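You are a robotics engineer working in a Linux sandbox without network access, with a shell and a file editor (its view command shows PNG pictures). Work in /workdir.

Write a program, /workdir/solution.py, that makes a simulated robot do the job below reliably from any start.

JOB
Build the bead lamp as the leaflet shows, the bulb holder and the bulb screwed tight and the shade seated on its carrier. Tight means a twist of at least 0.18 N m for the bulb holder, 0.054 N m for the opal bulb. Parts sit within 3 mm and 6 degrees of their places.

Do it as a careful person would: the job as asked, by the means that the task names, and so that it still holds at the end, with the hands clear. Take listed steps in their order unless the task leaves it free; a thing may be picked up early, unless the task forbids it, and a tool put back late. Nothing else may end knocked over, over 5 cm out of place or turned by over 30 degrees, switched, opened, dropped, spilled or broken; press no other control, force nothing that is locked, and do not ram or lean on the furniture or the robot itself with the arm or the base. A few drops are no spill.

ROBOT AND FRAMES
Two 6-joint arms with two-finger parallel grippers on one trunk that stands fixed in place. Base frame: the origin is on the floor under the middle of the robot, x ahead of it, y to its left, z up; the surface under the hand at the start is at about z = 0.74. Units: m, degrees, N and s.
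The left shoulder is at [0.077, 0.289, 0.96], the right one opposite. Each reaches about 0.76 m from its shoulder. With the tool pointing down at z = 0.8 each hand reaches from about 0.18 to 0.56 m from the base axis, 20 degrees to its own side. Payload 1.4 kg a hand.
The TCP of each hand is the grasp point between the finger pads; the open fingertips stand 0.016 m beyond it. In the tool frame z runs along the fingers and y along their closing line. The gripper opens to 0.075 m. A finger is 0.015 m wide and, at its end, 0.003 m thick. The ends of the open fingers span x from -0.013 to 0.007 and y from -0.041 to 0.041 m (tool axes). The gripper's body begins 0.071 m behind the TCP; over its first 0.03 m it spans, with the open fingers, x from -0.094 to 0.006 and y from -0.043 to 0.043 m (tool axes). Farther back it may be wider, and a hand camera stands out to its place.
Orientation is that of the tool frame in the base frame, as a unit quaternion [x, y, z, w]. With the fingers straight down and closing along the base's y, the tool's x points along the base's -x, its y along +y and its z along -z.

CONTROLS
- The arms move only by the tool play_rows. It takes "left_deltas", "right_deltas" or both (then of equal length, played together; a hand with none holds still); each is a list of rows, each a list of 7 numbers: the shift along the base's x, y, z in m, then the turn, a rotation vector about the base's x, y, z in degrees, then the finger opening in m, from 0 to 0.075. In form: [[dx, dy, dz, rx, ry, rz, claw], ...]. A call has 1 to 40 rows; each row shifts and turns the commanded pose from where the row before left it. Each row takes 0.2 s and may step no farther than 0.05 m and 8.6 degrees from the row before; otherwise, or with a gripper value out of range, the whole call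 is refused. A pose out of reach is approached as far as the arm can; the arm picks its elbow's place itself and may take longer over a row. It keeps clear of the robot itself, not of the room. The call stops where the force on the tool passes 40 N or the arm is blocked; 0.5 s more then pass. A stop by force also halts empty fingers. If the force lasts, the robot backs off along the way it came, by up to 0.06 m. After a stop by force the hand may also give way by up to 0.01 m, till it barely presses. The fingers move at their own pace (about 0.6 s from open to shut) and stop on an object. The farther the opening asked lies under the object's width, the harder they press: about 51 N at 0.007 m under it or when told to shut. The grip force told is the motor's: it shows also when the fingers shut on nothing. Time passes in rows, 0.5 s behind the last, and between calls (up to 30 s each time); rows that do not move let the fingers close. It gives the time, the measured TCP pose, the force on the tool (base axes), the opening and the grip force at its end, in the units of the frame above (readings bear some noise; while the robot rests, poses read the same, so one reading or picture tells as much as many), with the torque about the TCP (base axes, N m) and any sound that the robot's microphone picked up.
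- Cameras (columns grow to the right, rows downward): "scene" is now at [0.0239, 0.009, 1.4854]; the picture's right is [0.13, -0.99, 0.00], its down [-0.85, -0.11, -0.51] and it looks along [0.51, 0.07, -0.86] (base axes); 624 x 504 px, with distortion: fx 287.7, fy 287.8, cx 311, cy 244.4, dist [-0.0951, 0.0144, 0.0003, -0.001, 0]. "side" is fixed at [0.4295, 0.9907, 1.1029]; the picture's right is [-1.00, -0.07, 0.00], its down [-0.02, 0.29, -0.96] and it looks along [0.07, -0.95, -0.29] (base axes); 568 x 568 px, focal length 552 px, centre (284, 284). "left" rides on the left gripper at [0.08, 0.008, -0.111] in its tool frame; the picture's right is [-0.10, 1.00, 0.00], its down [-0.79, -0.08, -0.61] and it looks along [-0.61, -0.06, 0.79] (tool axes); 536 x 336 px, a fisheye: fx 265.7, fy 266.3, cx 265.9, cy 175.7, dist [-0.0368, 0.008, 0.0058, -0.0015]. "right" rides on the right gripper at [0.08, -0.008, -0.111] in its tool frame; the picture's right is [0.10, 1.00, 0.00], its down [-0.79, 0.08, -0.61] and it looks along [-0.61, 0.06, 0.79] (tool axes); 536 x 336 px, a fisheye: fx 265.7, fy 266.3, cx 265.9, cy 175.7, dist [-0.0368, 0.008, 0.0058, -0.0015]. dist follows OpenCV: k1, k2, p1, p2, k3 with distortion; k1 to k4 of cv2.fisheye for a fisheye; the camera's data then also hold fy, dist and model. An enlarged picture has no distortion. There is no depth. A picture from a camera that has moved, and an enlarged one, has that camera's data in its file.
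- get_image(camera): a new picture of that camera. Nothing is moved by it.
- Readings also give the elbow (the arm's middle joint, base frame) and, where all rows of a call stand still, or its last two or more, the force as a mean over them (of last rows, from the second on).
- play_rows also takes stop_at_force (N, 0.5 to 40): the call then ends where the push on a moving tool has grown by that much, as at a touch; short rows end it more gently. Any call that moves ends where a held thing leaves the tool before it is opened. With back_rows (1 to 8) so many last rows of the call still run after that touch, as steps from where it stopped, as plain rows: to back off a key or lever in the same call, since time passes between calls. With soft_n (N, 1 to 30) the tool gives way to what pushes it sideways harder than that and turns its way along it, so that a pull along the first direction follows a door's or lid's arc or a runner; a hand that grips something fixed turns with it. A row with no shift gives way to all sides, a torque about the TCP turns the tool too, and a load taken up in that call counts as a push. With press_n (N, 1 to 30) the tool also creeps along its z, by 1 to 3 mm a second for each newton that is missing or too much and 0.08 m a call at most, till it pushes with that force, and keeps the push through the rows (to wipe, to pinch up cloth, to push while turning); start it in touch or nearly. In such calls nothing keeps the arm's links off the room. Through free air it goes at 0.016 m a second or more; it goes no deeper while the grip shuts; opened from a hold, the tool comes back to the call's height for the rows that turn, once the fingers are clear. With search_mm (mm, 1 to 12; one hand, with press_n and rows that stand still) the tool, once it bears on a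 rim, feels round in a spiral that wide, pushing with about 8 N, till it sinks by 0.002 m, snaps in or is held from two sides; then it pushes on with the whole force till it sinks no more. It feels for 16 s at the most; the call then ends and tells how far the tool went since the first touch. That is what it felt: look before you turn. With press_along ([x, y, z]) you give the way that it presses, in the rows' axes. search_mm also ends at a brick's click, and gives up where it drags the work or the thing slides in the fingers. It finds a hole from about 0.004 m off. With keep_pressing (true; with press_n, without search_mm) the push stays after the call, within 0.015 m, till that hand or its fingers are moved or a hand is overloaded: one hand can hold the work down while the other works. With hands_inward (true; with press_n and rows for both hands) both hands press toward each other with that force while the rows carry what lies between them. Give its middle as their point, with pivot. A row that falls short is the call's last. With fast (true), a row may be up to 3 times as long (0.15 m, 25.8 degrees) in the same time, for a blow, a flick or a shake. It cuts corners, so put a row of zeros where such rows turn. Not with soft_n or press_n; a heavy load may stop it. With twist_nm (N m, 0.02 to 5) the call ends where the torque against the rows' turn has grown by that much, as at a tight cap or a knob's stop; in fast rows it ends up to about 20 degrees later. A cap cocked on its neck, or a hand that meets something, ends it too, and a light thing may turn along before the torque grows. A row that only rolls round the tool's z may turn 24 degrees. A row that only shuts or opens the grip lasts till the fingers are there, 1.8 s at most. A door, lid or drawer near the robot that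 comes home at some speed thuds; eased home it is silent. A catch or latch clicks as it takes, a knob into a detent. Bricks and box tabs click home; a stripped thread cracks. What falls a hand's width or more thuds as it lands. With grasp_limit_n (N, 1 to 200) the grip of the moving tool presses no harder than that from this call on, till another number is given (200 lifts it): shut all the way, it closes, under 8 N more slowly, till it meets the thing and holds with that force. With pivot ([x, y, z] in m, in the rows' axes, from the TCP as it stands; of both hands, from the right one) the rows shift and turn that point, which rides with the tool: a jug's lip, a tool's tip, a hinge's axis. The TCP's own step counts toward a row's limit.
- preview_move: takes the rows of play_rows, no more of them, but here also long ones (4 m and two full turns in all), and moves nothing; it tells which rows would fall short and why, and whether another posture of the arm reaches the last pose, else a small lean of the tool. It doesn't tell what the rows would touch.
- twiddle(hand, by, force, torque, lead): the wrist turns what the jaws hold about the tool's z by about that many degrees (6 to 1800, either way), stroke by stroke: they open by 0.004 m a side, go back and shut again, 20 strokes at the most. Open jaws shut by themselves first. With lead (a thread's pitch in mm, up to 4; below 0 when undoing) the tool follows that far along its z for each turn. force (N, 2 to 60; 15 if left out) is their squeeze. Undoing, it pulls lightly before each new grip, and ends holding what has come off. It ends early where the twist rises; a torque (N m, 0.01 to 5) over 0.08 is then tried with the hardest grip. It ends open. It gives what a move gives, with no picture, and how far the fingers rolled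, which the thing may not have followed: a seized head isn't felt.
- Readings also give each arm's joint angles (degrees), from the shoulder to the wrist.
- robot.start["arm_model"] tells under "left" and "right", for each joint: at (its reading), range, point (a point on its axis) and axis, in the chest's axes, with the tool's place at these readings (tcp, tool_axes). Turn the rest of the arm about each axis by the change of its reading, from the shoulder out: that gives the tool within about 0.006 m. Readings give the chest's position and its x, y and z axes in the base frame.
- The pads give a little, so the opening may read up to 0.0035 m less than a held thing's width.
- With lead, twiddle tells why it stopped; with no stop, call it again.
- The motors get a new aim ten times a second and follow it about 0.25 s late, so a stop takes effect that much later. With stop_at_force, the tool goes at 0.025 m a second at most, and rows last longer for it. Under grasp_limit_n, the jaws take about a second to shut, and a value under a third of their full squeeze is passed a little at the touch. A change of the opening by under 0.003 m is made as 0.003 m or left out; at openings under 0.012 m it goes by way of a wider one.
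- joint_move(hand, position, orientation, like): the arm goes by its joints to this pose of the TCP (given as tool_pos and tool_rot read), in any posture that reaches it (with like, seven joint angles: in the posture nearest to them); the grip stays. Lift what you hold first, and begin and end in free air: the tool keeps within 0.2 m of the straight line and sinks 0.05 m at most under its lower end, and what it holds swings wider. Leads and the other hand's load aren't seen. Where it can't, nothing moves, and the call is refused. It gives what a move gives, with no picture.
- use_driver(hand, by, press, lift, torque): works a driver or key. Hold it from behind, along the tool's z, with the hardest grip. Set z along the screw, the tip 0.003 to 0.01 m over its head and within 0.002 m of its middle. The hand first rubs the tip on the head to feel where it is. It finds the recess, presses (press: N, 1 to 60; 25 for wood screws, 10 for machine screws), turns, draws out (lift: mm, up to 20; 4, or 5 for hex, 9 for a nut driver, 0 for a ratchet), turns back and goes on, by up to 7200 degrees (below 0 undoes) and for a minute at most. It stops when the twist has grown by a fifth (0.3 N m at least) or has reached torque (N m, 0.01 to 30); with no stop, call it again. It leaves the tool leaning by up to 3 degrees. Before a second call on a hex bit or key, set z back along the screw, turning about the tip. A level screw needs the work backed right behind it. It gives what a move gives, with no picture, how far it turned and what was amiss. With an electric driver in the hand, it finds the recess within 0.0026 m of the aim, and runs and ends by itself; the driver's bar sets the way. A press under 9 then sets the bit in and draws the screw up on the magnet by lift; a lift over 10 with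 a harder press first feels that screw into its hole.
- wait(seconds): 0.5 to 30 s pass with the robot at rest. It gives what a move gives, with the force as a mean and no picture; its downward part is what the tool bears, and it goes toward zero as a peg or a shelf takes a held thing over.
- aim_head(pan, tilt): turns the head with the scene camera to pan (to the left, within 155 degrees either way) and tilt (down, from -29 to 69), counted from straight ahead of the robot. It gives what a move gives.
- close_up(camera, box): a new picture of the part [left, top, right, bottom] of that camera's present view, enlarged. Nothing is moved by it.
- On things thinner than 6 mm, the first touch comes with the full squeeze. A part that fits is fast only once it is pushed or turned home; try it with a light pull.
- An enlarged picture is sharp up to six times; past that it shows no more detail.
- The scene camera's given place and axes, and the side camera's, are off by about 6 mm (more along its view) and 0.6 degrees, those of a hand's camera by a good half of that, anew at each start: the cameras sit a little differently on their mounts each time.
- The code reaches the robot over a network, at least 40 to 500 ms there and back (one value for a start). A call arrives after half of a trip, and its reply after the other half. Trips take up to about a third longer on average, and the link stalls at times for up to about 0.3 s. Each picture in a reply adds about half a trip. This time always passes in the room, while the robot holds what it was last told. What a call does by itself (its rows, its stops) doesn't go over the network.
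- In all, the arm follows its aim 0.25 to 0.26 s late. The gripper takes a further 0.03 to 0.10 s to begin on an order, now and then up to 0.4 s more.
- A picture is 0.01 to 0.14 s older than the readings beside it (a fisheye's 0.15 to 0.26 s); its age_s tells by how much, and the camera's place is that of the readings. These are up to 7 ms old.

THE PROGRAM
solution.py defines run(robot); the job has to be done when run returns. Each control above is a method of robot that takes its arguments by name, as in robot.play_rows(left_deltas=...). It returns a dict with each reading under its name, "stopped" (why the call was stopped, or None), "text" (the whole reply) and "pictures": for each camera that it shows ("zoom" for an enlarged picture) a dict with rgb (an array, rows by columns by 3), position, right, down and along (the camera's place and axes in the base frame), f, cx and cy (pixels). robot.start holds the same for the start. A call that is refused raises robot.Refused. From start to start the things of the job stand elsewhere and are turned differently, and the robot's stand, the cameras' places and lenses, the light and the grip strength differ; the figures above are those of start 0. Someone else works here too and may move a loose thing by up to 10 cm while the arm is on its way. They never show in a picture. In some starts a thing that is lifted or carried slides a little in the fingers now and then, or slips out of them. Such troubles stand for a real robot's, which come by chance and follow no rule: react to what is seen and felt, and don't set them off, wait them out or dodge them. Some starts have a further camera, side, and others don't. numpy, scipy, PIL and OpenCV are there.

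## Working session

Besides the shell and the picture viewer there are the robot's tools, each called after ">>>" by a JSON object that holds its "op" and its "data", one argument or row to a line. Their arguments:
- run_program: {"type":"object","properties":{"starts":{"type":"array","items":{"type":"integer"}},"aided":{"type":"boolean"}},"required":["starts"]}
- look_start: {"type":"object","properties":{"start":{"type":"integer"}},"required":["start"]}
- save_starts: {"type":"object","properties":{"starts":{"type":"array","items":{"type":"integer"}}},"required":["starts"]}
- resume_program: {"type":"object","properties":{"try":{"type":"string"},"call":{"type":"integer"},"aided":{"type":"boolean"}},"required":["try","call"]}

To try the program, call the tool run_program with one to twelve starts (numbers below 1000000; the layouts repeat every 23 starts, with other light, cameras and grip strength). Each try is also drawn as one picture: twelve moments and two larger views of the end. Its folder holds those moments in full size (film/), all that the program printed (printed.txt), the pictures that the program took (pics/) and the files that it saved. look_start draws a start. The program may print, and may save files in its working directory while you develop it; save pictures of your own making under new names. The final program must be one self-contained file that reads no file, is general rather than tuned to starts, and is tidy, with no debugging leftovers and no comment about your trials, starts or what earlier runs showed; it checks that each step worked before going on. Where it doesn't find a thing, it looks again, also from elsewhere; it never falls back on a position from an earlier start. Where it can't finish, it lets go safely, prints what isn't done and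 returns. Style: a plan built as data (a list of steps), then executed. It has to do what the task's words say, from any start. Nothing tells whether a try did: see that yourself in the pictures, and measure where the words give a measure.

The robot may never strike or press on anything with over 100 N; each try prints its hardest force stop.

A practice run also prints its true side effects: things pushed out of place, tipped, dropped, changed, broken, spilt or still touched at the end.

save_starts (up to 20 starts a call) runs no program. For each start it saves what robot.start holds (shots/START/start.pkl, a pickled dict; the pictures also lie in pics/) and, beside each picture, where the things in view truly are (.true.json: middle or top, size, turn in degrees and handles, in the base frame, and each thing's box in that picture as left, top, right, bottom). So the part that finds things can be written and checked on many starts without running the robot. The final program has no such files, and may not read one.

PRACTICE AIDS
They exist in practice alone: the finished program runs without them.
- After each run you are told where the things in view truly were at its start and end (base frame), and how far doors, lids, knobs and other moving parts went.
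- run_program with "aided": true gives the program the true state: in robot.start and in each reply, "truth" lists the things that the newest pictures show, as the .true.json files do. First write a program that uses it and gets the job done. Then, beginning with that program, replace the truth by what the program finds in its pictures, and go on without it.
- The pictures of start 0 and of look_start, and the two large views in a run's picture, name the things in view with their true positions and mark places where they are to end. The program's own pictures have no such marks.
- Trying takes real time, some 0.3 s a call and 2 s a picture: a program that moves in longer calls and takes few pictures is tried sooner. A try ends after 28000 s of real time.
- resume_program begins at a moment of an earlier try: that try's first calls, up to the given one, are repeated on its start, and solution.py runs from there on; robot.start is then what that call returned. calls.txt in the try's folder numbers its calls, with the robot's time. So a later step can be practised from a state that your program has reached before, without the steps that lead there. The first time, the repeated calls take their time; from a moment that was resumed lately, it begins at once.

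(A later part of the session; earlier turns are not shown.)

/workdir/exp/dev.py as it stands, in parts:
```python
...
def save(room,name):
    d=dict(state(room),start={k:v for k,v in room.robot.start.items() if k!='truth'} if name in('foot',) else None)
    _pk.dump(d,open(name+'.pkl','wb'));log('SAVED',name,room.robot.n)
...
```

View /workdir/runs/041_start103/film.png

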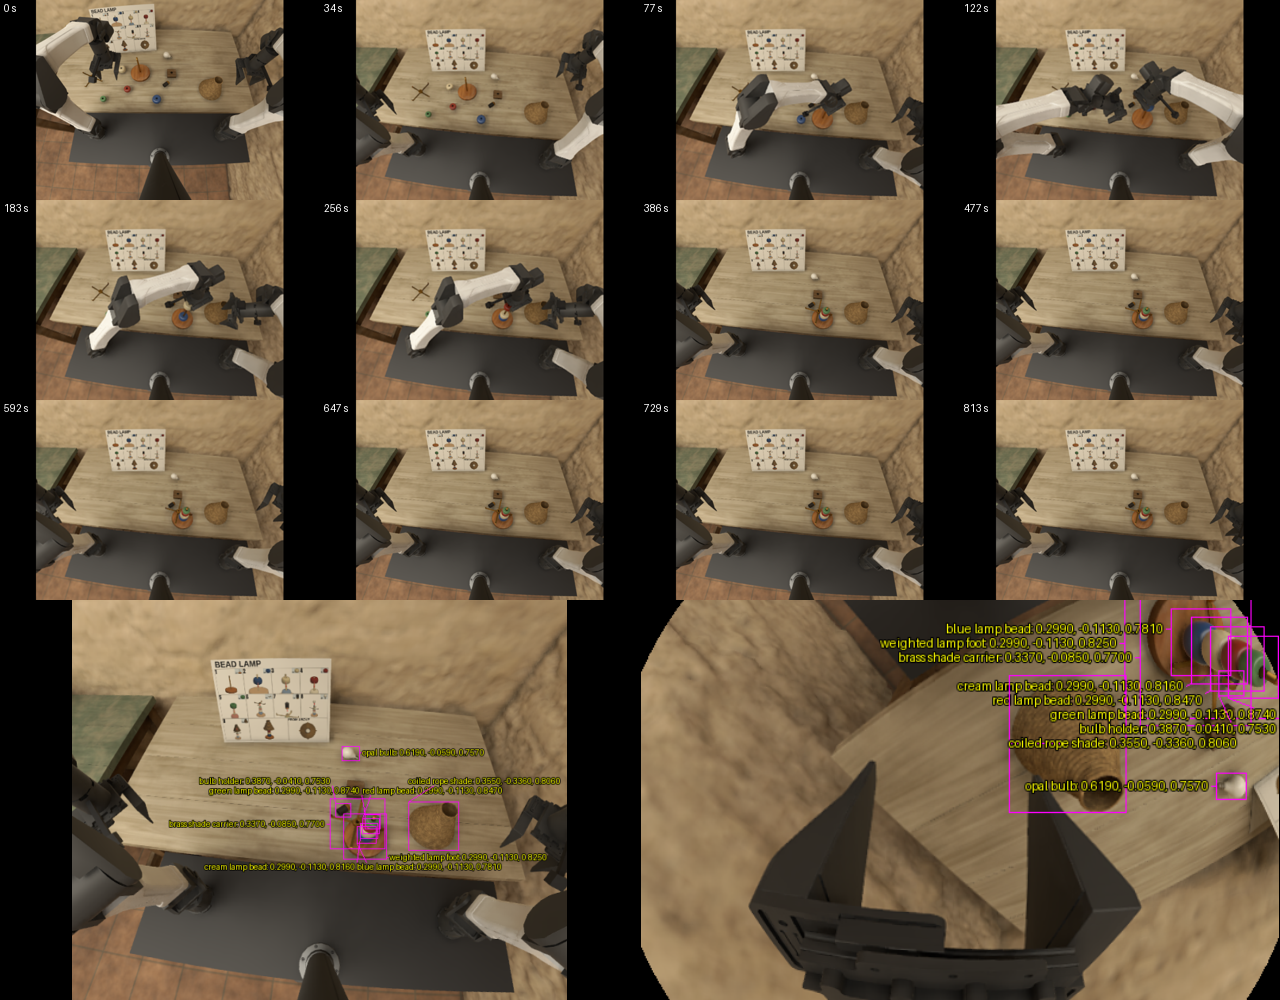

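```bash
cd /workdir; cat src/c_shapes.py src/i_grasp.py
```

```text
from b_view import *


class Piece:
    """A convex piece of a thing, or (with facing) a flat mark on one such as a hole."""

    def __init__(self, points, colour, coarse=None, facing=None):
        self.points, self.colour, self.facing = np.asarray(points, float), colour, facing
        self.middle = (self.points.min(0) + self.points.max(0)) / 2
        self.radius = np.linalg.norm(self.points - self.middle, axis=1).max()
        if facing is None:
            self.hull = ConvexHull(self.points if coarse is None else coarse)
            self.planes = np.unique(self.hull.equations.round(5), axis=0)

    def moved(self, T):
        coarse = apply(T, self.hull.points) if self.facing is None else None
        return Piece(apply(T, self.points), self.colour, coarse, None if self.facing is None else T[:3, :3] @ self.facing)

    def dots(self):
        """Points spread evenly over its surface."""
        corners = self.hull.points[self.hull.simplices]
        dense = np.vstack([(corners * t + np.roll(corners, 1, 1) * (1 - t)).reshape(-1, 3) for t in np.arange(8) / 8])
        apart, chosen = np.linalg.norm(dense - self.middle, axis=1) + 1, []
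        while apart.max() > max(0.008, 0.2 * self.radius):
            chosen.append(dense[apart.argmax()])
            apart = np.minimum(apart, np.linalg.norm(dense - chosen[-1], axis=1))
        return np.array(chosen)

    def hides(self, eye, points, margin):
        """Which of the points this piece, grown by margin, hides from the eye."""
        n, d = self.planes[:, :3], self.planes[:, 3] - margin
        rays = points - eye
        speed = rays @ n.T
        t = -(n @ eye + d) / np.where(np.abs(speed) < 1e-12, 1e-12, speed)
        enter = np.where(speed < 0, t, 0.0).max(1)
        leave = np.where(speed >= 0, t, 1.0).min(1)
        return enter < np.minimum(leave, 1.0)


def rings(profile, count):
    a = np.arange(count) * 2 * np.pi / count
    return np.array([[r * c, r * s, z] for r, z in profile
                     for c, s in zip(np.cos(a), np.sin(a))]) / 1000


def lathe(profile, colour):
    """A turned piece from (radius, height) pairs in mm."""
    few = list(profile[::max(1, len(profile) // 7)]) + [profile[-1]]
    return Piece(rings(profile, 72), colour, rings(few, 16))


def disc(radius, z, colour, facing=1):
    return Piece(rings([(radius, z)], 72), colour, facing=np.array([0.0, 0.0, facing]))


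def prism(outline, low, high, colour, turn=0.0):
    """An (x, z) outline in mm drawn out along y, then turned about z by degrees."""
    points = np.array([[x, y, z] for x, z in outline for y in (low, high)]) / 1000
    return Piece(points @ rot(UP * np.radians(turn)).T, colour)


def oval(radius, half, z, power, count=33):
    a = np.linspace(-np.pi / 2, np.pi / 2, count)
    r, h = np.abs(np.cos(a)), np.abs(np.sin(a))
    s = (r ** power + h ** power) ** (-1 / power)
    return list(zip(np.maximum(radius * r * s, 0.01), z + half * np.sin(a) * s))


class Thing:
    """A rigid thing: its pieces, its pose T, and how unsure (m) its place is."""

    def __init__(self, name, pieces, T=None):
        self.name, self.pieces, self.doubt, self.tight = name, pieces, 0.003, False
        self.T = np.eye(4) if T is None else T.copy()
        corners = np.vstack([p.points for p in pieces])
        self.middle = (corners.min(0) + corners.max(0)) / 2
        self.radius = np.linalg.norm(corners - self.middle, axis=1).max()

    @cached_property
    def dots(self):
        return np.vstack([piece.dots() for piece in self.pieces if piece.facing is None])

    def distance(self, points, far=0.06):
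        """How far the points lie outside it, up to far."""
        local = apply(inv(self.T), points)
        result = np.full(len(local), far)
        for piece in self.pieces:
            if piece.facing is None:
                near = ((local - piece.middle) ** 2).sum(1) < (piece.radius + far) ** 2
                if near.any():
                    outside = (local[near] @ piece.planes[:, :3].T + piece.planes[:, 3]).max(1)
                    result[near] = np.minimum(result[near], outside)
        return result

    def hides(self, eye, points, margin):
        eye, points = (apply(inv(self.T), p) for p in (eye, points))
        return np.any([piece.hides(eye, points, margin) for piece in self.pieces if piece.facing is None], 0)

    @property
    def centre(self):
        return apply(self.T, self.middle)

    @property
    def axis(self):
        return self.T[:3, 2]

    @property
    def level(self):
        return self.T[2, 3] - TABLE

    def at(self, z):
        """The point of its axis at this height (m) over its lower end."""
        return self.T[:3, 3] + z * self.T[:3, 2]


def straightened(thing, axis, point):
    """A thing's pose with its lower end at the point and its axis turned, the least it can, to this one."""
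    return pose(turn_onto(thing.axis, axis) @ thing.T[:3, :3], point)


def grounded(thing, T):
    """A thing's pose T, raised or lowered till it touches the table."""
    return shifted(T, (TABLE - min(apply(T, piece.points)[:, 2].min() for piece in thing.pieces)) * UP)


def bead(colour, radius, height):
    t = np.sin(np.linspace(-np.pi / 2, np.pi / 2, 29))
    taper = 0.14 * t * t + 0.25 * (1 - np.sqrt(1 - np.abs(t) ** 4.7))
    r = (radius - 0.12) * (1 - taper * (height / radius / 1.28) ** 2.5)
    return [lathe(list(zip(r, height / 2 * (1 + t))), colour),
            disc(5.9, height - 0.4, "hole"), disc(5.9, 0.4, "hole", -1)]


def carrier():
    pieces = [lathe([(13, 0), (13, 14.4), (12.3, 15.1)], "brass"), disc(5.3, 14.9, "hole")]
    for turn in (0, 90, 180, 270):
        pieces += [prism([(10, 0), (82.8, 0), (82.8, 2.6), (10, 2.6)], -3.9, 3.9, "brass", turn),
                   prism([(79.8, 2.6), (82.8, 0), (87, 12.6), (84, 13.1)], -3.9, 3.9, "brass", turn)]
    return pieces


BEADS = ("blue", "cream", "red", "green")
GLOBE = 0.0475
# Each part stands on its z = 0, with z along its axis.
SHAPES = {
    "foot": [lathe([(64.8, 0), (65.8, 1), (65.8, 17), (64.3, 18.5), (8, 22)], "foot"),
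             lathe([(4.85, 22), (4.85, 169), (3.9, 170)], "brass")],
    "blue": bead("blue", 29, 38),
    "cream": bead("cream", 26, 33),
    "red": bead("red", 23, 29),
    "green": bead("green", 20, 24),
    "carrier": carrier(),
    "holder": [lathe([(10.3, 0), (13.3, 5.9), (13.3, 12.2)], "brass"), lathe([(13.1, 12.2), (13.1, 42)], "black"),
               disc(5.3, 0.9, "hole", -1), disc(7.25, 40.3, "hole")],
    "bulb": [lathe(oval(22.4, 22.4, 1000 * GLOBE, 2), "glass"), lathe([(7, 16.8), (8.9, 19.8), (12.4, 31)], "glass"),
             lathe([(3.5, 0), (6.7, 3), (6.7, 16.8)], "steel")],
    "shade": [lathe([(77.1, 0), (78.2, 2), (26.6, 116.4)], "rope"),
              lathe([(24, 116.4), (26.7, 130), (24.7, 132)], "rope"), disc(22.6, 132, "hole")],
    "block": [prism([(-30, 0), (30, 0), (30, 22), (-30, 22)], -30, 30, "walnut"), disc(7.5, 22, "hole")],
}
# Heights (m) of a part's lower end over the table: where it meets the lamp,
# the highest at which it may be let go, and where it ends up.
LEVELS = {
    "blue": (0.17, 0.14, 0.022),
    "cream": (0.17, 0.14, 0.06),
    "red": (0.17, 0.14, 0.093),
    "green": (0.17, 0.14, 0.122),
    "carrier": (0.17, 0.148, 0.146),
    "holder": (0.17, 0.166, 0.162),
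    "bulb": (0.204, 0.195, 0.187),
    "shade": (0.257, 0.1486, 0.1486),
}
SCREWED = ("holder", "bulb")
from h_scene import *

# Where a part is gripped: height on its axis, how far that lies beyond the TCP, width (m), force (N).
GRIPS = {
    "foot": (0.135, 0.0, 0.0097, 60),
    "blue": (0.019, 0.001, 0.0576, 40),
    "cream": (0.0165, 0.003, 0.0516, 40),
    "red": (0.0145, 0.005, 0.0456, 40),
    "green": (0.012, 0.0075, 0.0396, 40),
    "carrier": (0.010, 0.010, 0.026, 30),
    "holder": (0.028, 0.008, 0.0262, 30),
    "bulb": (GLOBE, 0.003, 0.0448, 18),
    "shade": (0.126, 0.003, 0.0534, 20),
}
LEANS = np.radians(np.arange(-135, 136, 3))
SPINS = pose(about(UP, np.radians(np.arange(0, 360, 15))))
BACK, DROP = 0.07, 0.008
STRETCHED = math.radians(-56)


def gape(name):
    """How wide the fingers open for a part."""
    return min(OPEN, GRIPS[name][2] + 0.028)


def leaning(leans):
    """Tool poses at the origin that lean by these degrees from straight down, at all headings."""
    return (SPINS[:, None] @ pose(about(Y, np.radians(leans)) @ np.diag([-1.0, 1, -1]))).reshape(-1, 4, 4)


def clear_of(pieces, poses, opening):
    """Which of the tool poses, and the way into them, leave the hand clear of the pieces."""
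    balls = hand_balls(opening)
    points = apply(np.array([poses, backed(poses, 0.02)]), balls[:, :3])
    free = Thing("part", pieces).distance(points.reshape(-1, 3)).reshape(points.shape[:-1]) - balls[:, 3]
    return free.min((0, 2)) > 0.001


@cache
def grasps(name):
    """Tool poses in a part's own axes, at all leans against its axis. The bulb's globe can be taken askew too."""
    height, depth, width, _ = GRIPS[name]
    poses = pose(about(Y, -LEANS) @ np.diag([-1.0, 1, -1]), height * UP) @ pose(p=[0.001, 0, -depth])
    if name == "carrier":
        poses = SPINS[3] @ poses
    if name == "bulb":
        ups = about(Y, np.radians([-71, 71]))[..., 2]
        askew = np.vstack([turned(poses[poses[:, :3, 2] @ up < -0.55][::2], about(up, turn), height * UP)
                           for up in ups for turn in np.radians([-54, -36, -18, 18, 36, 54])])
        poses = np.vstack([poses, askew[clear_of(SHAPES[name][1:], askew, width)]])
    return poses[clear_of(SHAPES[name], poses, gape(name))]


def upright(T):
    return abs(T[2, 2]) > 0.9


def alike(name, T):
    """The poses in which a part looks as at T, and in which it can be gripped along its y."""
    if upright(T):
        poses = T @ (SPINS[::6] if name == "carrier" else SPINS)
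    else:
        y = unit(np.cross(UP, T[:3, 2]))
        poses = pose(np.c_[np.cross(y, T[:3, 2]), y, T[:3, 2]], T[:3, 3]) @ SPINS[::12]
    if name in BEADS and not upright(T):
        poses = np.vstack([poses, poses @ pose(about(Y, np.pi), 2 * GRIPS[name][0] * UP)])
    return poses


def effort(room, arm, stages, opening, things, checked):
    """How awkward it is for an arm to pass through each series of tool poses; infinite if it cannot.

    stages has the series along its first axis; the first few (checked) must be clear of the things."""
    shape = stages.shape[1:-2]
    stages = stages.reshape(len(stages), -1, 4, 4)
    cost = np.full(stages.shape[1], np.inf)
    wrists = apply(stages[0], -TOOL[None])[:, 0] - arm.origin[:3, 3]
    near = np.linalg.norm(stages[0, :, :2, 3] - arm.origin[:2, 3], axis=1)
    able = np.flatnonzero((near > 0.17) & (stages[0, :, 2, 2] < 0.1) & (np.linalg.norm(wrists, axis=1) < 0.61))
    if len(able):
        q, spare = arm.solve(stages[:, able])
        spare = np.minimum(spare, q[..., 2] - STRETCHED).min(0)
        keep = (spare > (0 if arm.held is None else -0.025)) & (np.ptp(q, axis=0).max(1) < 1.0)
        able, q, spare = able[keep], q[:, keep], spare[keep]
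    if len(able):
        centres, radii = arm_balls(arm, q[0], opening)
        keep = (centres[..., 2] - radii).min(1) > TABLE
        able, q, spare = able[keep], q[:, keep], spare[keep]
    if len(able):
        free = np.min([room.clearance(arm, q[k], opening, things=things, floor=0.012) for k in range(checked)], 0)
        wrist = q[0, :, 4:] ** 2 @ [0.3, 0.15]
        cost[able] = np.where(free > 0.001, wrist + 0.14 / (spare + 0.04) + 150 * np.maximum(0.012 - free, 0)
                              + 10 * np.maximum(0.03 - free, 0) + 0.6 * (1 + stages[0, able, 2, 2]), np.inf)
    return cost.reshape(shape)


def around(room, thing):
    return [other for other in room.standing() if other is not thing]


def sunk(T, opening):
    """How far a hand at each of these poses must be raised to clear the table."""
    balls = hand_balls(opening)
    return (TABLE + 0.0005 - T[..., 2, 3] - (T[..., 2, :3] @ balls[:, :3].T - balls[:, 3]).min(-1)).clip(0)


def table_effort(room, arm, thing, poses, grips, drop=0.0):
    """For each grip and each pose of a part on the table: the effort of taking or leaving it there.

    Where the hand would touch the table, the part may be let go up to drop (m) higher."""
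    T = poses[None] @ grips[:, None]
    rise = np.minimum(sunk(T, gape(thing.name)), drop) if drop else np.zeros(T.shape[:2])
    T = shifted(T, rise[..., None] * UP)
    stages = np.array([T, backed(T, BACK / 2), backed(T, BACK), shifted(T, 0.03 * UP)])
    return effort(room, arm, stages, gape(thing.name), around(room, thing), 3) + 400 * rise


def best_leaving(room, arm, poses, more=0.0):
    """Of these poses on the table, the easiest for the held part, tilted a little if need be; and its effort."""
    grip, tilts = inv(arm.grip), np.array([0, -3, 3, -7, 7])
    grips = np.array([turned(grip, about(grip[:3, 1], math.radians(a)), grip[:3, 3]) for a in tilts])
    cost = table_effort(room, arm, arm.held, poses, grips, DROP) + 0.4 * np.abs(tilts)[:, None] + more
    tilt, best = np.unravel_index(cost.argmin(), cost.shape)
    return poses[best] @ grips[tilt] @ arm.grip, cost.min()


def on_lamp(room, height):
    """The poses of a part at a height on the lamp's axis."""
    return pose(p=room.things["foot"].at(height)) @ SPINS


def lamp_effort(room, arm, thing, grips):
    """For each grip and each of a part's poses on the lamp: the effort of putting it there."""
    meet, leave, _ = LEVELS[thing.name]
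    T = on_lamp(room, leave)[None] @ grips[:, None]
    over = shifted(T, (meet - leave + 0.02) * UP)
    stages = np.array([T, backed(T, 0.04), over, (T + over) / 2])
    return effort(room, arm, stages, gape(thing.name), around(room, thing), 2)
```

```bash
cd /workdir; rm -f view/a.png; python3 - <<'EOF'
from PIL import Image
import glob
im=Image.open('runs/041_start103/survey4.jpg');print(im.size)
ims=[im]+[Image.open('runs/041_start103/look%03d.jpg'%k) for k in (50,52,53,54,55,56)]
W=1608;out=Image.new('RGB',(W,im.size[1]+672))
out.paste(im,(0,0))
for i,x in enumerate(ims[1:]): out.paste(x,((i%3)*536,im.size[1]+(i//3)*336))
out.save('view/a.png')
EOF
cat src/l_mount.py src/g_look.py
```

```text
(1913, 981)
from k_skills import *

OFFERS, HOVER = 6, 0.025
# The share of its outline that must show of a part on the lamp, where that is not a half:
# less for dark ones that mirror their surroundings, more for a pale one that chance edges can mimic.
SHOWING = {"blue": 0.35, "holder": 0.38, "bulb": 0.66}


def tool_over_lamp(room, arm, level):
    """The tool's pose that holds its part upright on the lamp's axis at a level."""
    return straightened(arm.held, UP, room.lamp[0].at(level)) @ inv(arm.grip)


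def off_axis(room, thing):
    return (thing.at(0) - room.lamp[0].at(0)) * [1, 1, 0]


def column(room, low, high, radius):
    """The corners of a box round the lamp's axis."""
    return room.lamp[0].at(0) + np.array(list(itertools.product((-radius, radius), (-radius, radius), (low, high))))


def see_over_lamp(room, arms, slip):
    """Measure the held part against the lamp."""
    thing = arms[0].held
    close = column(room, LEVELS[thing.name][0] - 0.05, thing.level + 0.05, min(thing.radius, 0.035))
    shares = see_held(room, arms, slip, None if thing.name == "shade" else close)
    if max(shares.get(part, 0.0) for part in room.lamp) < 0.55:
        raise Trouble("the lamp is not where it was")
    if angle(thing.axis, UP) > 22 or thing.name == "bulb" and shares[thing] < 0.66:
        raise Trouble("the %s has turned in the fingers" % thing.name)


def call_watcher(room, arm, T, crossed=None):
    """Have the other arm's camera watch from the side, if it can, how a part is lowered from the tool's pose T.

    Gives the arms that look."""
    other, (meet, leave, _) = room.other(arm), LEVELS[arm.held.name]
    postures = arm.solve(np.array([shifted(T, -dz * UP) for dz in (0.02, 0.0, meet + HOVER - leave)]))[0]
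    q = watch_posture(room, other, room.lamp[0].at(leave if arm.held.name == "shade" else meet), postures, crossed)
    if q is None:
        return [arm]
    other.claw = OPEN
    room.travel(other, q)
    return [arm, other]


def hover(room, thing):
    """Fetch a part and hold it over the lamp. Gives the arms that look, the holding one first."""
    meet = LEVELS[thing.name][0]
    arm = fetch(room, thing, lambda arm, grips: lamp_effort(room, arm, thing, grips))
    T = on_lamp(room, meet + HOVER)[lamp_effort(room, arm, thing, inv(arm.grip)[None]).argmin()] @ inv(arm.grip)
    if np.linalg.norm(off_axis(room, thing)) < 0.02:
        T = tool_over_lamp(room, arm, meet + HOVER)
    room.travel(arm, arm.solve(T)[0])
    arms = call_watcher(room, arm, T)
    room.lamp[0].doubt = 0.005
    see_over_lamp(room, arms, 0.003)
    arm.move(tool_over_lamp(room, arm, meet + 0.011), 0.3, rest=2)
    see_over_lamp(room, arms, 0.001)
    return arms


def align(room, arms, level, offset, within):
    """Hold the part at a level, on the lamp's axis but for the offset."""
    arm, thing = arms[0], arms[0].held
    for _ in range(4):
        T = shifted(tool_over_lamp(room, arm, level), offset)
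        arm.move(T, 0.15, rest=2)
        arm.settle(T, 0.7 * within, thing.at(0))
        see_over_lamp(room, arms, 0.0005)
        if np.linalg.norm(off_axis(room, thing) - offset) < within and angle(thing.axis, UP) < 2:
            return


def enter(room, arms):
    """Get the held part's lower end onto the rod or into the socket.

    After a miss it aims off against the side that it missed to; after two it is watched from elsewhere."""
    arm, thing = arms[0], arms[0].held
    meet, leave, _ = LEVELS[thing.name]
    depth, offset = max(meet - 0.011, leave - 0.004), np.zeros(3)
    for offer in range(1, OFFERS + 1):
        align(room, arms, meet + 0.004, offset, 0.0007)
        for level in (depth, depth - 0.004):
            arm.move(shifted(tool_over_lamp(room, arm, level), offset), 0.08, free=False, rest=2)
            see_over_lamp(room, arms, 0.001)
            miss = off_axis(room, thing)
            if thing.level < max(meet - 0.006, leave + 0.002) and np.linalg.norm(miss) < 0.004:
                return
            if angle(thing.axis, UP) > 5:
                break
        offset = 0.7 * offset - 0.0008 * unit(miss)
        arm.move(shifted(arm.T, 0.014 * UP), 0.3, rest=2)
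        if offer in (2, 4) and len(arms) > 1:
            call_watcher(room, arm, tool_over_lamp(room, arm, meet + HOVER), (arms[1].T @ arms[1].mount)[:3, 3])
            offset /= 2
        see_over_lamp(room, arms, 0.002)
    raise Trouble("the %s won't go onto the lamp" % thing.name)


def lower(room, arm):
    """Guide the held part down the rod as far as the hand has room."""
    thing = arm.held
    levels = np.arange(thing.level - 0.002, LEVELS[thing.name][2], -0.002)
    if len(levels):
        q, spare = arm.solve(np.array([tool_over_lamp(room, arm, level) for level in levels]))
        fine = (spare > 0.01) & (room.clearance(arm, q, gape(thing.name)) > 0.003) | (levels >= LEVELS[thing.name][1])
        if fine[0]:
            arm.follow(q[:fine.cumprod().sum()], 0.2, free=False)


def seen_on_lamp(room, arms, thing):
    """Whether a part shows on the lamp. It counts as one of the lamp's parts if it does."""
    meet, leave, seat = LEVELS[thing.name]
    level = leave if thing.name in SCREWED else seat
    thing.T, thing.doubt = straightened(thing, UP, room.lamp[0].at(level)), 0.004
    room.things[thing.name], room.lamp[0].doubt = thing, 0.003
    room.lamp.append(thing)
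    close = None if thing.name == "shade" else column(room, level - 0.02, level + 0.06, 0.035)
    share = look(room, arms, thing, close).get(thing, 0.0)
    if share > SHOWING.get(thing.name, 0.5) and seat - 0.004 < thing.level < level + 0.005:
        return True
    room.lamp.remove(thing)
    return False


def thread(room, thing):
    """Put a part on the rod, or the bulb into the holder."""
    if thing in room.lamp:
        return
    arms = hover(room, thing)
    enter(room, arms)
    if thing.name in BEADS:
        room.park(room.other(arms[0]))
        arms = arms[:1]
    if thing.name not in SCREWED:
        lower(room, arms[0])
    let_go(arms[0])
    if not seen_on_lamp(room, arms, thing):
        del room.things[thing.name]
        raise Trouble("the %s doesn't show on the lamp" % thing.name)
    room.park(room.other(arms[0]))


def cover(room, shade):
    """Lower the shade over the bulb and seat it between the carrier's tabs."""
    meet, _, seat = LEVELS["shade"]
    arms = hover(room, shade)
    arm, offset = arms[0], np.zeros(3)
    for level in (meet - 0.03, seat + 0.035):
        arm.move(tool_over_lamp(room, arm, level), 0.3, rest=2)
        see_over_lamp(room, arms, 0.001)
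    align(room, arms, seat + 0.018, offset, 0.002)
    for _ in range(3):
        align(room, arms, seat + 0.006, offset, 0.0012)
        for level in (seat - 0.003, seat - 0.007):
            arm.move(shifted(tool_over_lamp(room, arm, level), offset), 0.1, free=False, rest=2)
            see_over_lamp(room, arms, 0.002)
            if shade.level < seat + 0.002:
                break
        miss = off_axis(room, shade)
        if np.linalg.norm(miss) < 0.0016:
            break
        offset = 0.7 * offset - 0.0008 * unit(miss)
    let_go(arm)
    if not seen_on_lamp(room, arms, shade):
        raise Trouble("the shade doesn't show on the carrier")
    if np.linalg.norm(off_axis(room, shade)) > 0.003 or shade.level > seat + 0.0025 or angle(shade.axis, UP) > 2.5:
        raise Trouble("the shade sits askew")
from f_room import *


def table_tone(view, room, hiding):
    """The table's own tones in a picture, or None where too little of it shows."""
    x, y = np.meshgrid(np.arange(room.front + 0.02, 0.85, 0.015), np.arange(-0.47, 0.66, 0.015))
    P = np.c_[x.ravel(), y.ravel(), np.full(x.size, TABLE)]
    P = P[view.inside(view.project(P), 8) & (apply(inv(view.T), P)[:, 2] > 0.04)]
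    for thing in hiding:
        P = P[~thing.hides(view.T[:3, 3], P, 0.006)]
    if len(P) < 25:
        return None
    tones = np.log(sample(view.image, view.project(P))) @ TONES
    return np.median(tones[tones[:, 0] > np.percentile(tones[:, 0], 75) - 0.45], 0).astype(np.float32)


def zoom_of(robot, view, box):
    """A new, enlarged picture of a part of a view."""
    zoom = View(robot.close_up(camera=view.name, box=[int(v) for v in box])["pictures"]["zoom"], view.name)
    zoom.T = view.T.copy()
    u, v = np.meshgrid(np.linspace(8, zoom.width - 8, 30), np.linspace(8, zoom.height - 8, 30))
    here = np.c_[u.ravel(), v.ravel()]
    there = view.pixels(np.c_[(here - zoom.centre) / zoom.focal, np.ones(len(here))])
    both = view.inside(there, 2)
    change = np.log(sample(zoom.image, here[both]) / sample(view.image, there[both])) @ TONES
    zoom.table = (view.table + np.median(change, 0)).astype(np.float32)
    return zoom


def enlarge(robot, view, points):
    """An enlarged picture of that part of a view which shows the points, or None if it shows none."""
    uv = view.project(points)
    size = np.array([view.width, view.height])
    low, high = np.clip(uv.min(0), 0, size), np.clip(uv.max(0), 0, size)
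    if (high - low).min() < 2:
        return None
    half = np.minimum(max(0.58 * (high - low).max(), 0.09 * view.width), size / 2)
    middle = np.clip((low + high) / 2, half, size - half)
    return zoom_of(robot, view, np.r_[middle - half, middle + half])


def resting(members, doubt):
    """The freedom of things on the table whose place is known within doubt (m)."""
    thing = members[0]
    turn = min(12.0, math.degrees(doubt / 0.025)) if len(members) == 1 else 0.3
    if abs(thing.axis[2]) > 0.98:
        return Free(members, thing.T[:3, 3], spread([doubt, doubt, 0.0002], [0.03, 0.03, turn]))
    return Free(members, thing.centre, spread([doubt, doubt, 0.0006], [0.7, 0.7, turn]))


def fitted(thing):
    """The freedom of a part on the lamp against the foot."""
    turn = math.degrees(thing.doubt / 0.025)
    tilt = turn if thing.name in ("holder", "bulb", "shade") else turn / 8
    side = thing.doubt if thing.name == "shade" else 0.0003
    return Free([thing], thing.T[:3, 3], spread([side, side, thing.doubt - 0.0007], [tilt, tilt, turn]))


def gripped(thing, T, slip):
    """The freedom of a thing that may have slipped so far (m) in the fingers of a tool at T."""
    slip += 0.0003
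    turns = 3000 * slip if thing.name == "bulb" else [0.8, 2500 * slip, 0.8]
    return Free([thing], T[:3, 3], spread([slip, 0.0006, slip], turns, T[:3, :3]))


class Eye:
    """New pictures from an arm's camera, with how the arm stood. close gives points to be enlarged."""

    def __init__(self, room, arm, close=None):
        self.arm, self.hand, self.state = arm, arm.hand, (arm.motors, arm.sense)
        view = View(room.robot.get_image(camera=arm.side)["pictures"][arm.side], arm.side)
        view.T = arm.T @ arm.mount
        tone = table_tone(view, room, list(room.things.values()) + room.fixtures[1:] + [a.hand for a in room.arms])
        view.table = arm.tone = tone if tone is not None else view.table if arm.tone is None else arm.tone
        zoom = None if close is None else enlarge(room.robot, view, close)
        self.views = [view] if zoom is None else [view, zoom]
        # Looks from one place repeat their errors, so a watching arm is never taken to be known exactly.
        self.prior, self.free = arm.model.doubt(*self.state) + (arm.held is None) * spread(0.0007, 0.06), None

    def find_mount(self):
        """Measure how the camera sits against its own open fingers."""
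        view = self.views[0]
        free = Free([view], view.T[:3, 3], spread(0.003, 0.2))
        pairs = [(view, Thing("finger", self.hand.pieces[k:k + 3], self.hand.T)) for k in (2, 5)]
        if min(share for share, _ in fit(pairs, [free], search=0.012, reaches=(0.003, 0.002, 0.001))) > 0.5:
            self.arm.mount = inv(self.hand.T) @ view.T
        view.T = self.hand.T @ self.arm.mount

    def learn(self):
        """Correct the arm and its grip by where the pictures were found to be taken from."""
        if self.free is not None:
            self.arm.model.learn(*self.state, self.hand.T, self.free.cov)
        if self.arm.held is not None:
            self.arm.grip = inv(self.hand.T) @ self.arm.held.T


def with_cap(share, views, bulb, others):
    """The bulb's share, with its cap counting for half where that is in view: the globe fits at any turn."""
    met = []
    for view in views:
        _, uv, normal, colour = outline(view, bulb, others)
        cap, gain = colour == "steel", view.f / np.linalg.norm(bulb.at(0) - view.T[:3, 3])
        if cap.any():
            met += list(snap(view, uv[cap], normal[cap], colour[cap], max(2.5, 0.001 * gain), gain)[1] > 0.3)
    return share if len(met) < 12 else (share + np.mean(met)) / 2


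def match(room, eyes, slip=0.0):
    """Move the cameras and the things in view till their outlines lie on the pictures' edges.

    slip (m) is how far a held thing may have moved in the fingers. Gives for each thing
    in view the share of its outline that was seen where it is now taken to be."""
    views = [view for eye in eyes for view in eye.views]
    hands = [eye.hand for eye in eyes] + [arm.hand for arm in room.arms if all(arm is not e.arm for e in eyes)]
    everything = list(room.things.values()) + hands + room.fixtures[1:]
    pairs = [(v, t) for v in views for t in room.things.values() if len(outline(v, t, everything)[0]) >= 10]
    before = [(member, member.T) for member in views + everything]
    shares = {}
    for _ in range(3):
        for member, T in before:
            member.T = T
        seen, frees = {thing for _, thing in pairs}, []
        doubts = [thing.doubt for thing in seen] + [slip]
        for eye in eyes:
            held = [] if eye.arm.held is None else [eye.arm.held]
            eye.free = Free(eye.views + [eye.hand] + held, eye.hand.T[:3, 3], eye.prior)
            frees += [eye.free] + [gripped(thing, eye.hand.T, slip) for thing in held]
            doubts.append(math.sqrt(np.trace(eye.prior[:3, :3]) + 0.04 * np.trace(eye.prior[3:, 3:])))
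        if not pairs:
            break
        lamp = [thing for thing in room.standing() if thing in room.lamp]
        frees += [resting([thing], thing.doubt) for thing in room.standing() if thing in seen and thing not in lamp]
        if seen.intersection(lamp):
            frees += [resting(lamp, lamp[0].doubt)] + [fitted(thing) for thing in lamp[1:] if thing in seen]
        search = min(2.5 * max(doubts), 0.04) if max(doubts) > 0.0028 else 0.0
        reaches = (0.008, 0.004, 0.002, 0.001) if search > 0.02 else (0.004, 0.002, 0.001, 0.0006)
        result = dict(zip(pairs, fit(pairs, frees, everything, search, reaches)))
        for thing in seen:
            met = np.array([value for pair, value in result.items() if pair[1] is thing])
            shares[thing] = float(met[:, 0] @ met[:, 1] / max(1, met[:, 1].sum()))
        kept = [pair for pair in pairs if shares[pair[1]] > 0.4]
        if len(kept) == len(pairs):
            break
        pairs = kept
    for thing in shares:
        if thing.name == "bulb":
            shares[thing] = with_cap(shares[thing], views, thing, everything)
    return shares, everything


def swings(T, point, axes, span, step):
    """Pose T turned about a point by up to span degrees about each of the axes."""
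    turns = itertools.product(np.radians(np.arange(-span, span + 1, step)), repeat=len(axes))
    R = rot(np.array(list(turns)) @ np.array(axes))
    return pose(R, point - R @ point) @ T


def guess(room, views, thing, others):
    """The likeliest other pose of a thing, from slipping in the fingers or turning where it rests."""
    arm, search, poses = room.bearer(thing), 0.012, thing.T[None]
    if arm is not None and thing.name == "bulb":
        across = unit(np.cross(arm.T[:3, 1], thing.axis))
        poses = swings(thing.T, thing.at(GLOBE), [across, np.cross(across, thing.axis)], 64, 8)
        globe, *stem = thing.pieces
        thing, search = Thing("bulb", [Piece(globe.hull.points, None)] + stem, thing.T), 0.004
    elif arm is not None:
        poses = swings(thing.T, arm.T[:3, 3], [arm.T[:3, 1]], 36, 6)
    elif thing.name == "carrier":
        poses = swings(thing.T, thing.at(0), [UP], 45, 3)
    elif abs(thing.axis[2]) < 0.9:
        poses = swings(thing.T, thing.at(GLOBE) if thing.name == "bulb" else thing.centre, [UP], 48, 6)
    return ranked(views, thing, poses, others, search, 6.0)[0]


def look(room, arms, sought=None, close=None, slip=0.0):
    """Look through the arms' cameras and correct the arms, what they hold and the things in view.

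    The sought thing is tried in other poses too. Gives the shares as match does."""
    room.square_up()
    eyes = [Eye(room, arm, close) for arm in arms]
    shares, everything = match(room, eyes, slip)
    if sought is not None and shares.get(sought, 1.0) < (0.8 if sought.name == "bulb" else 0.65):
        first = [(member, member.T) for member in everything + [v for eye in eyes for v in eye.views]]
        sought.T, sought.doubt = guess(room, [eye.views[-1] for eye in eyes], sought, everything), 0.006
        again = match(room, eyes, max(slip, 0.005))[0]
        if again.get(sought, 0.0) > shares[sought]:
            shares = again
        else:
            for member, T in first:
                member.T = T
    for eye in eyes:
        eye.learn()
    for thing, share in shares.items():
        if share > 0.6 and min(np.linalg.norm(thing.centre - eye.views[0].T[:3, 3]) for eye in eyes) < 0.35:
            thing.doubt = 0.001
    return shares
```

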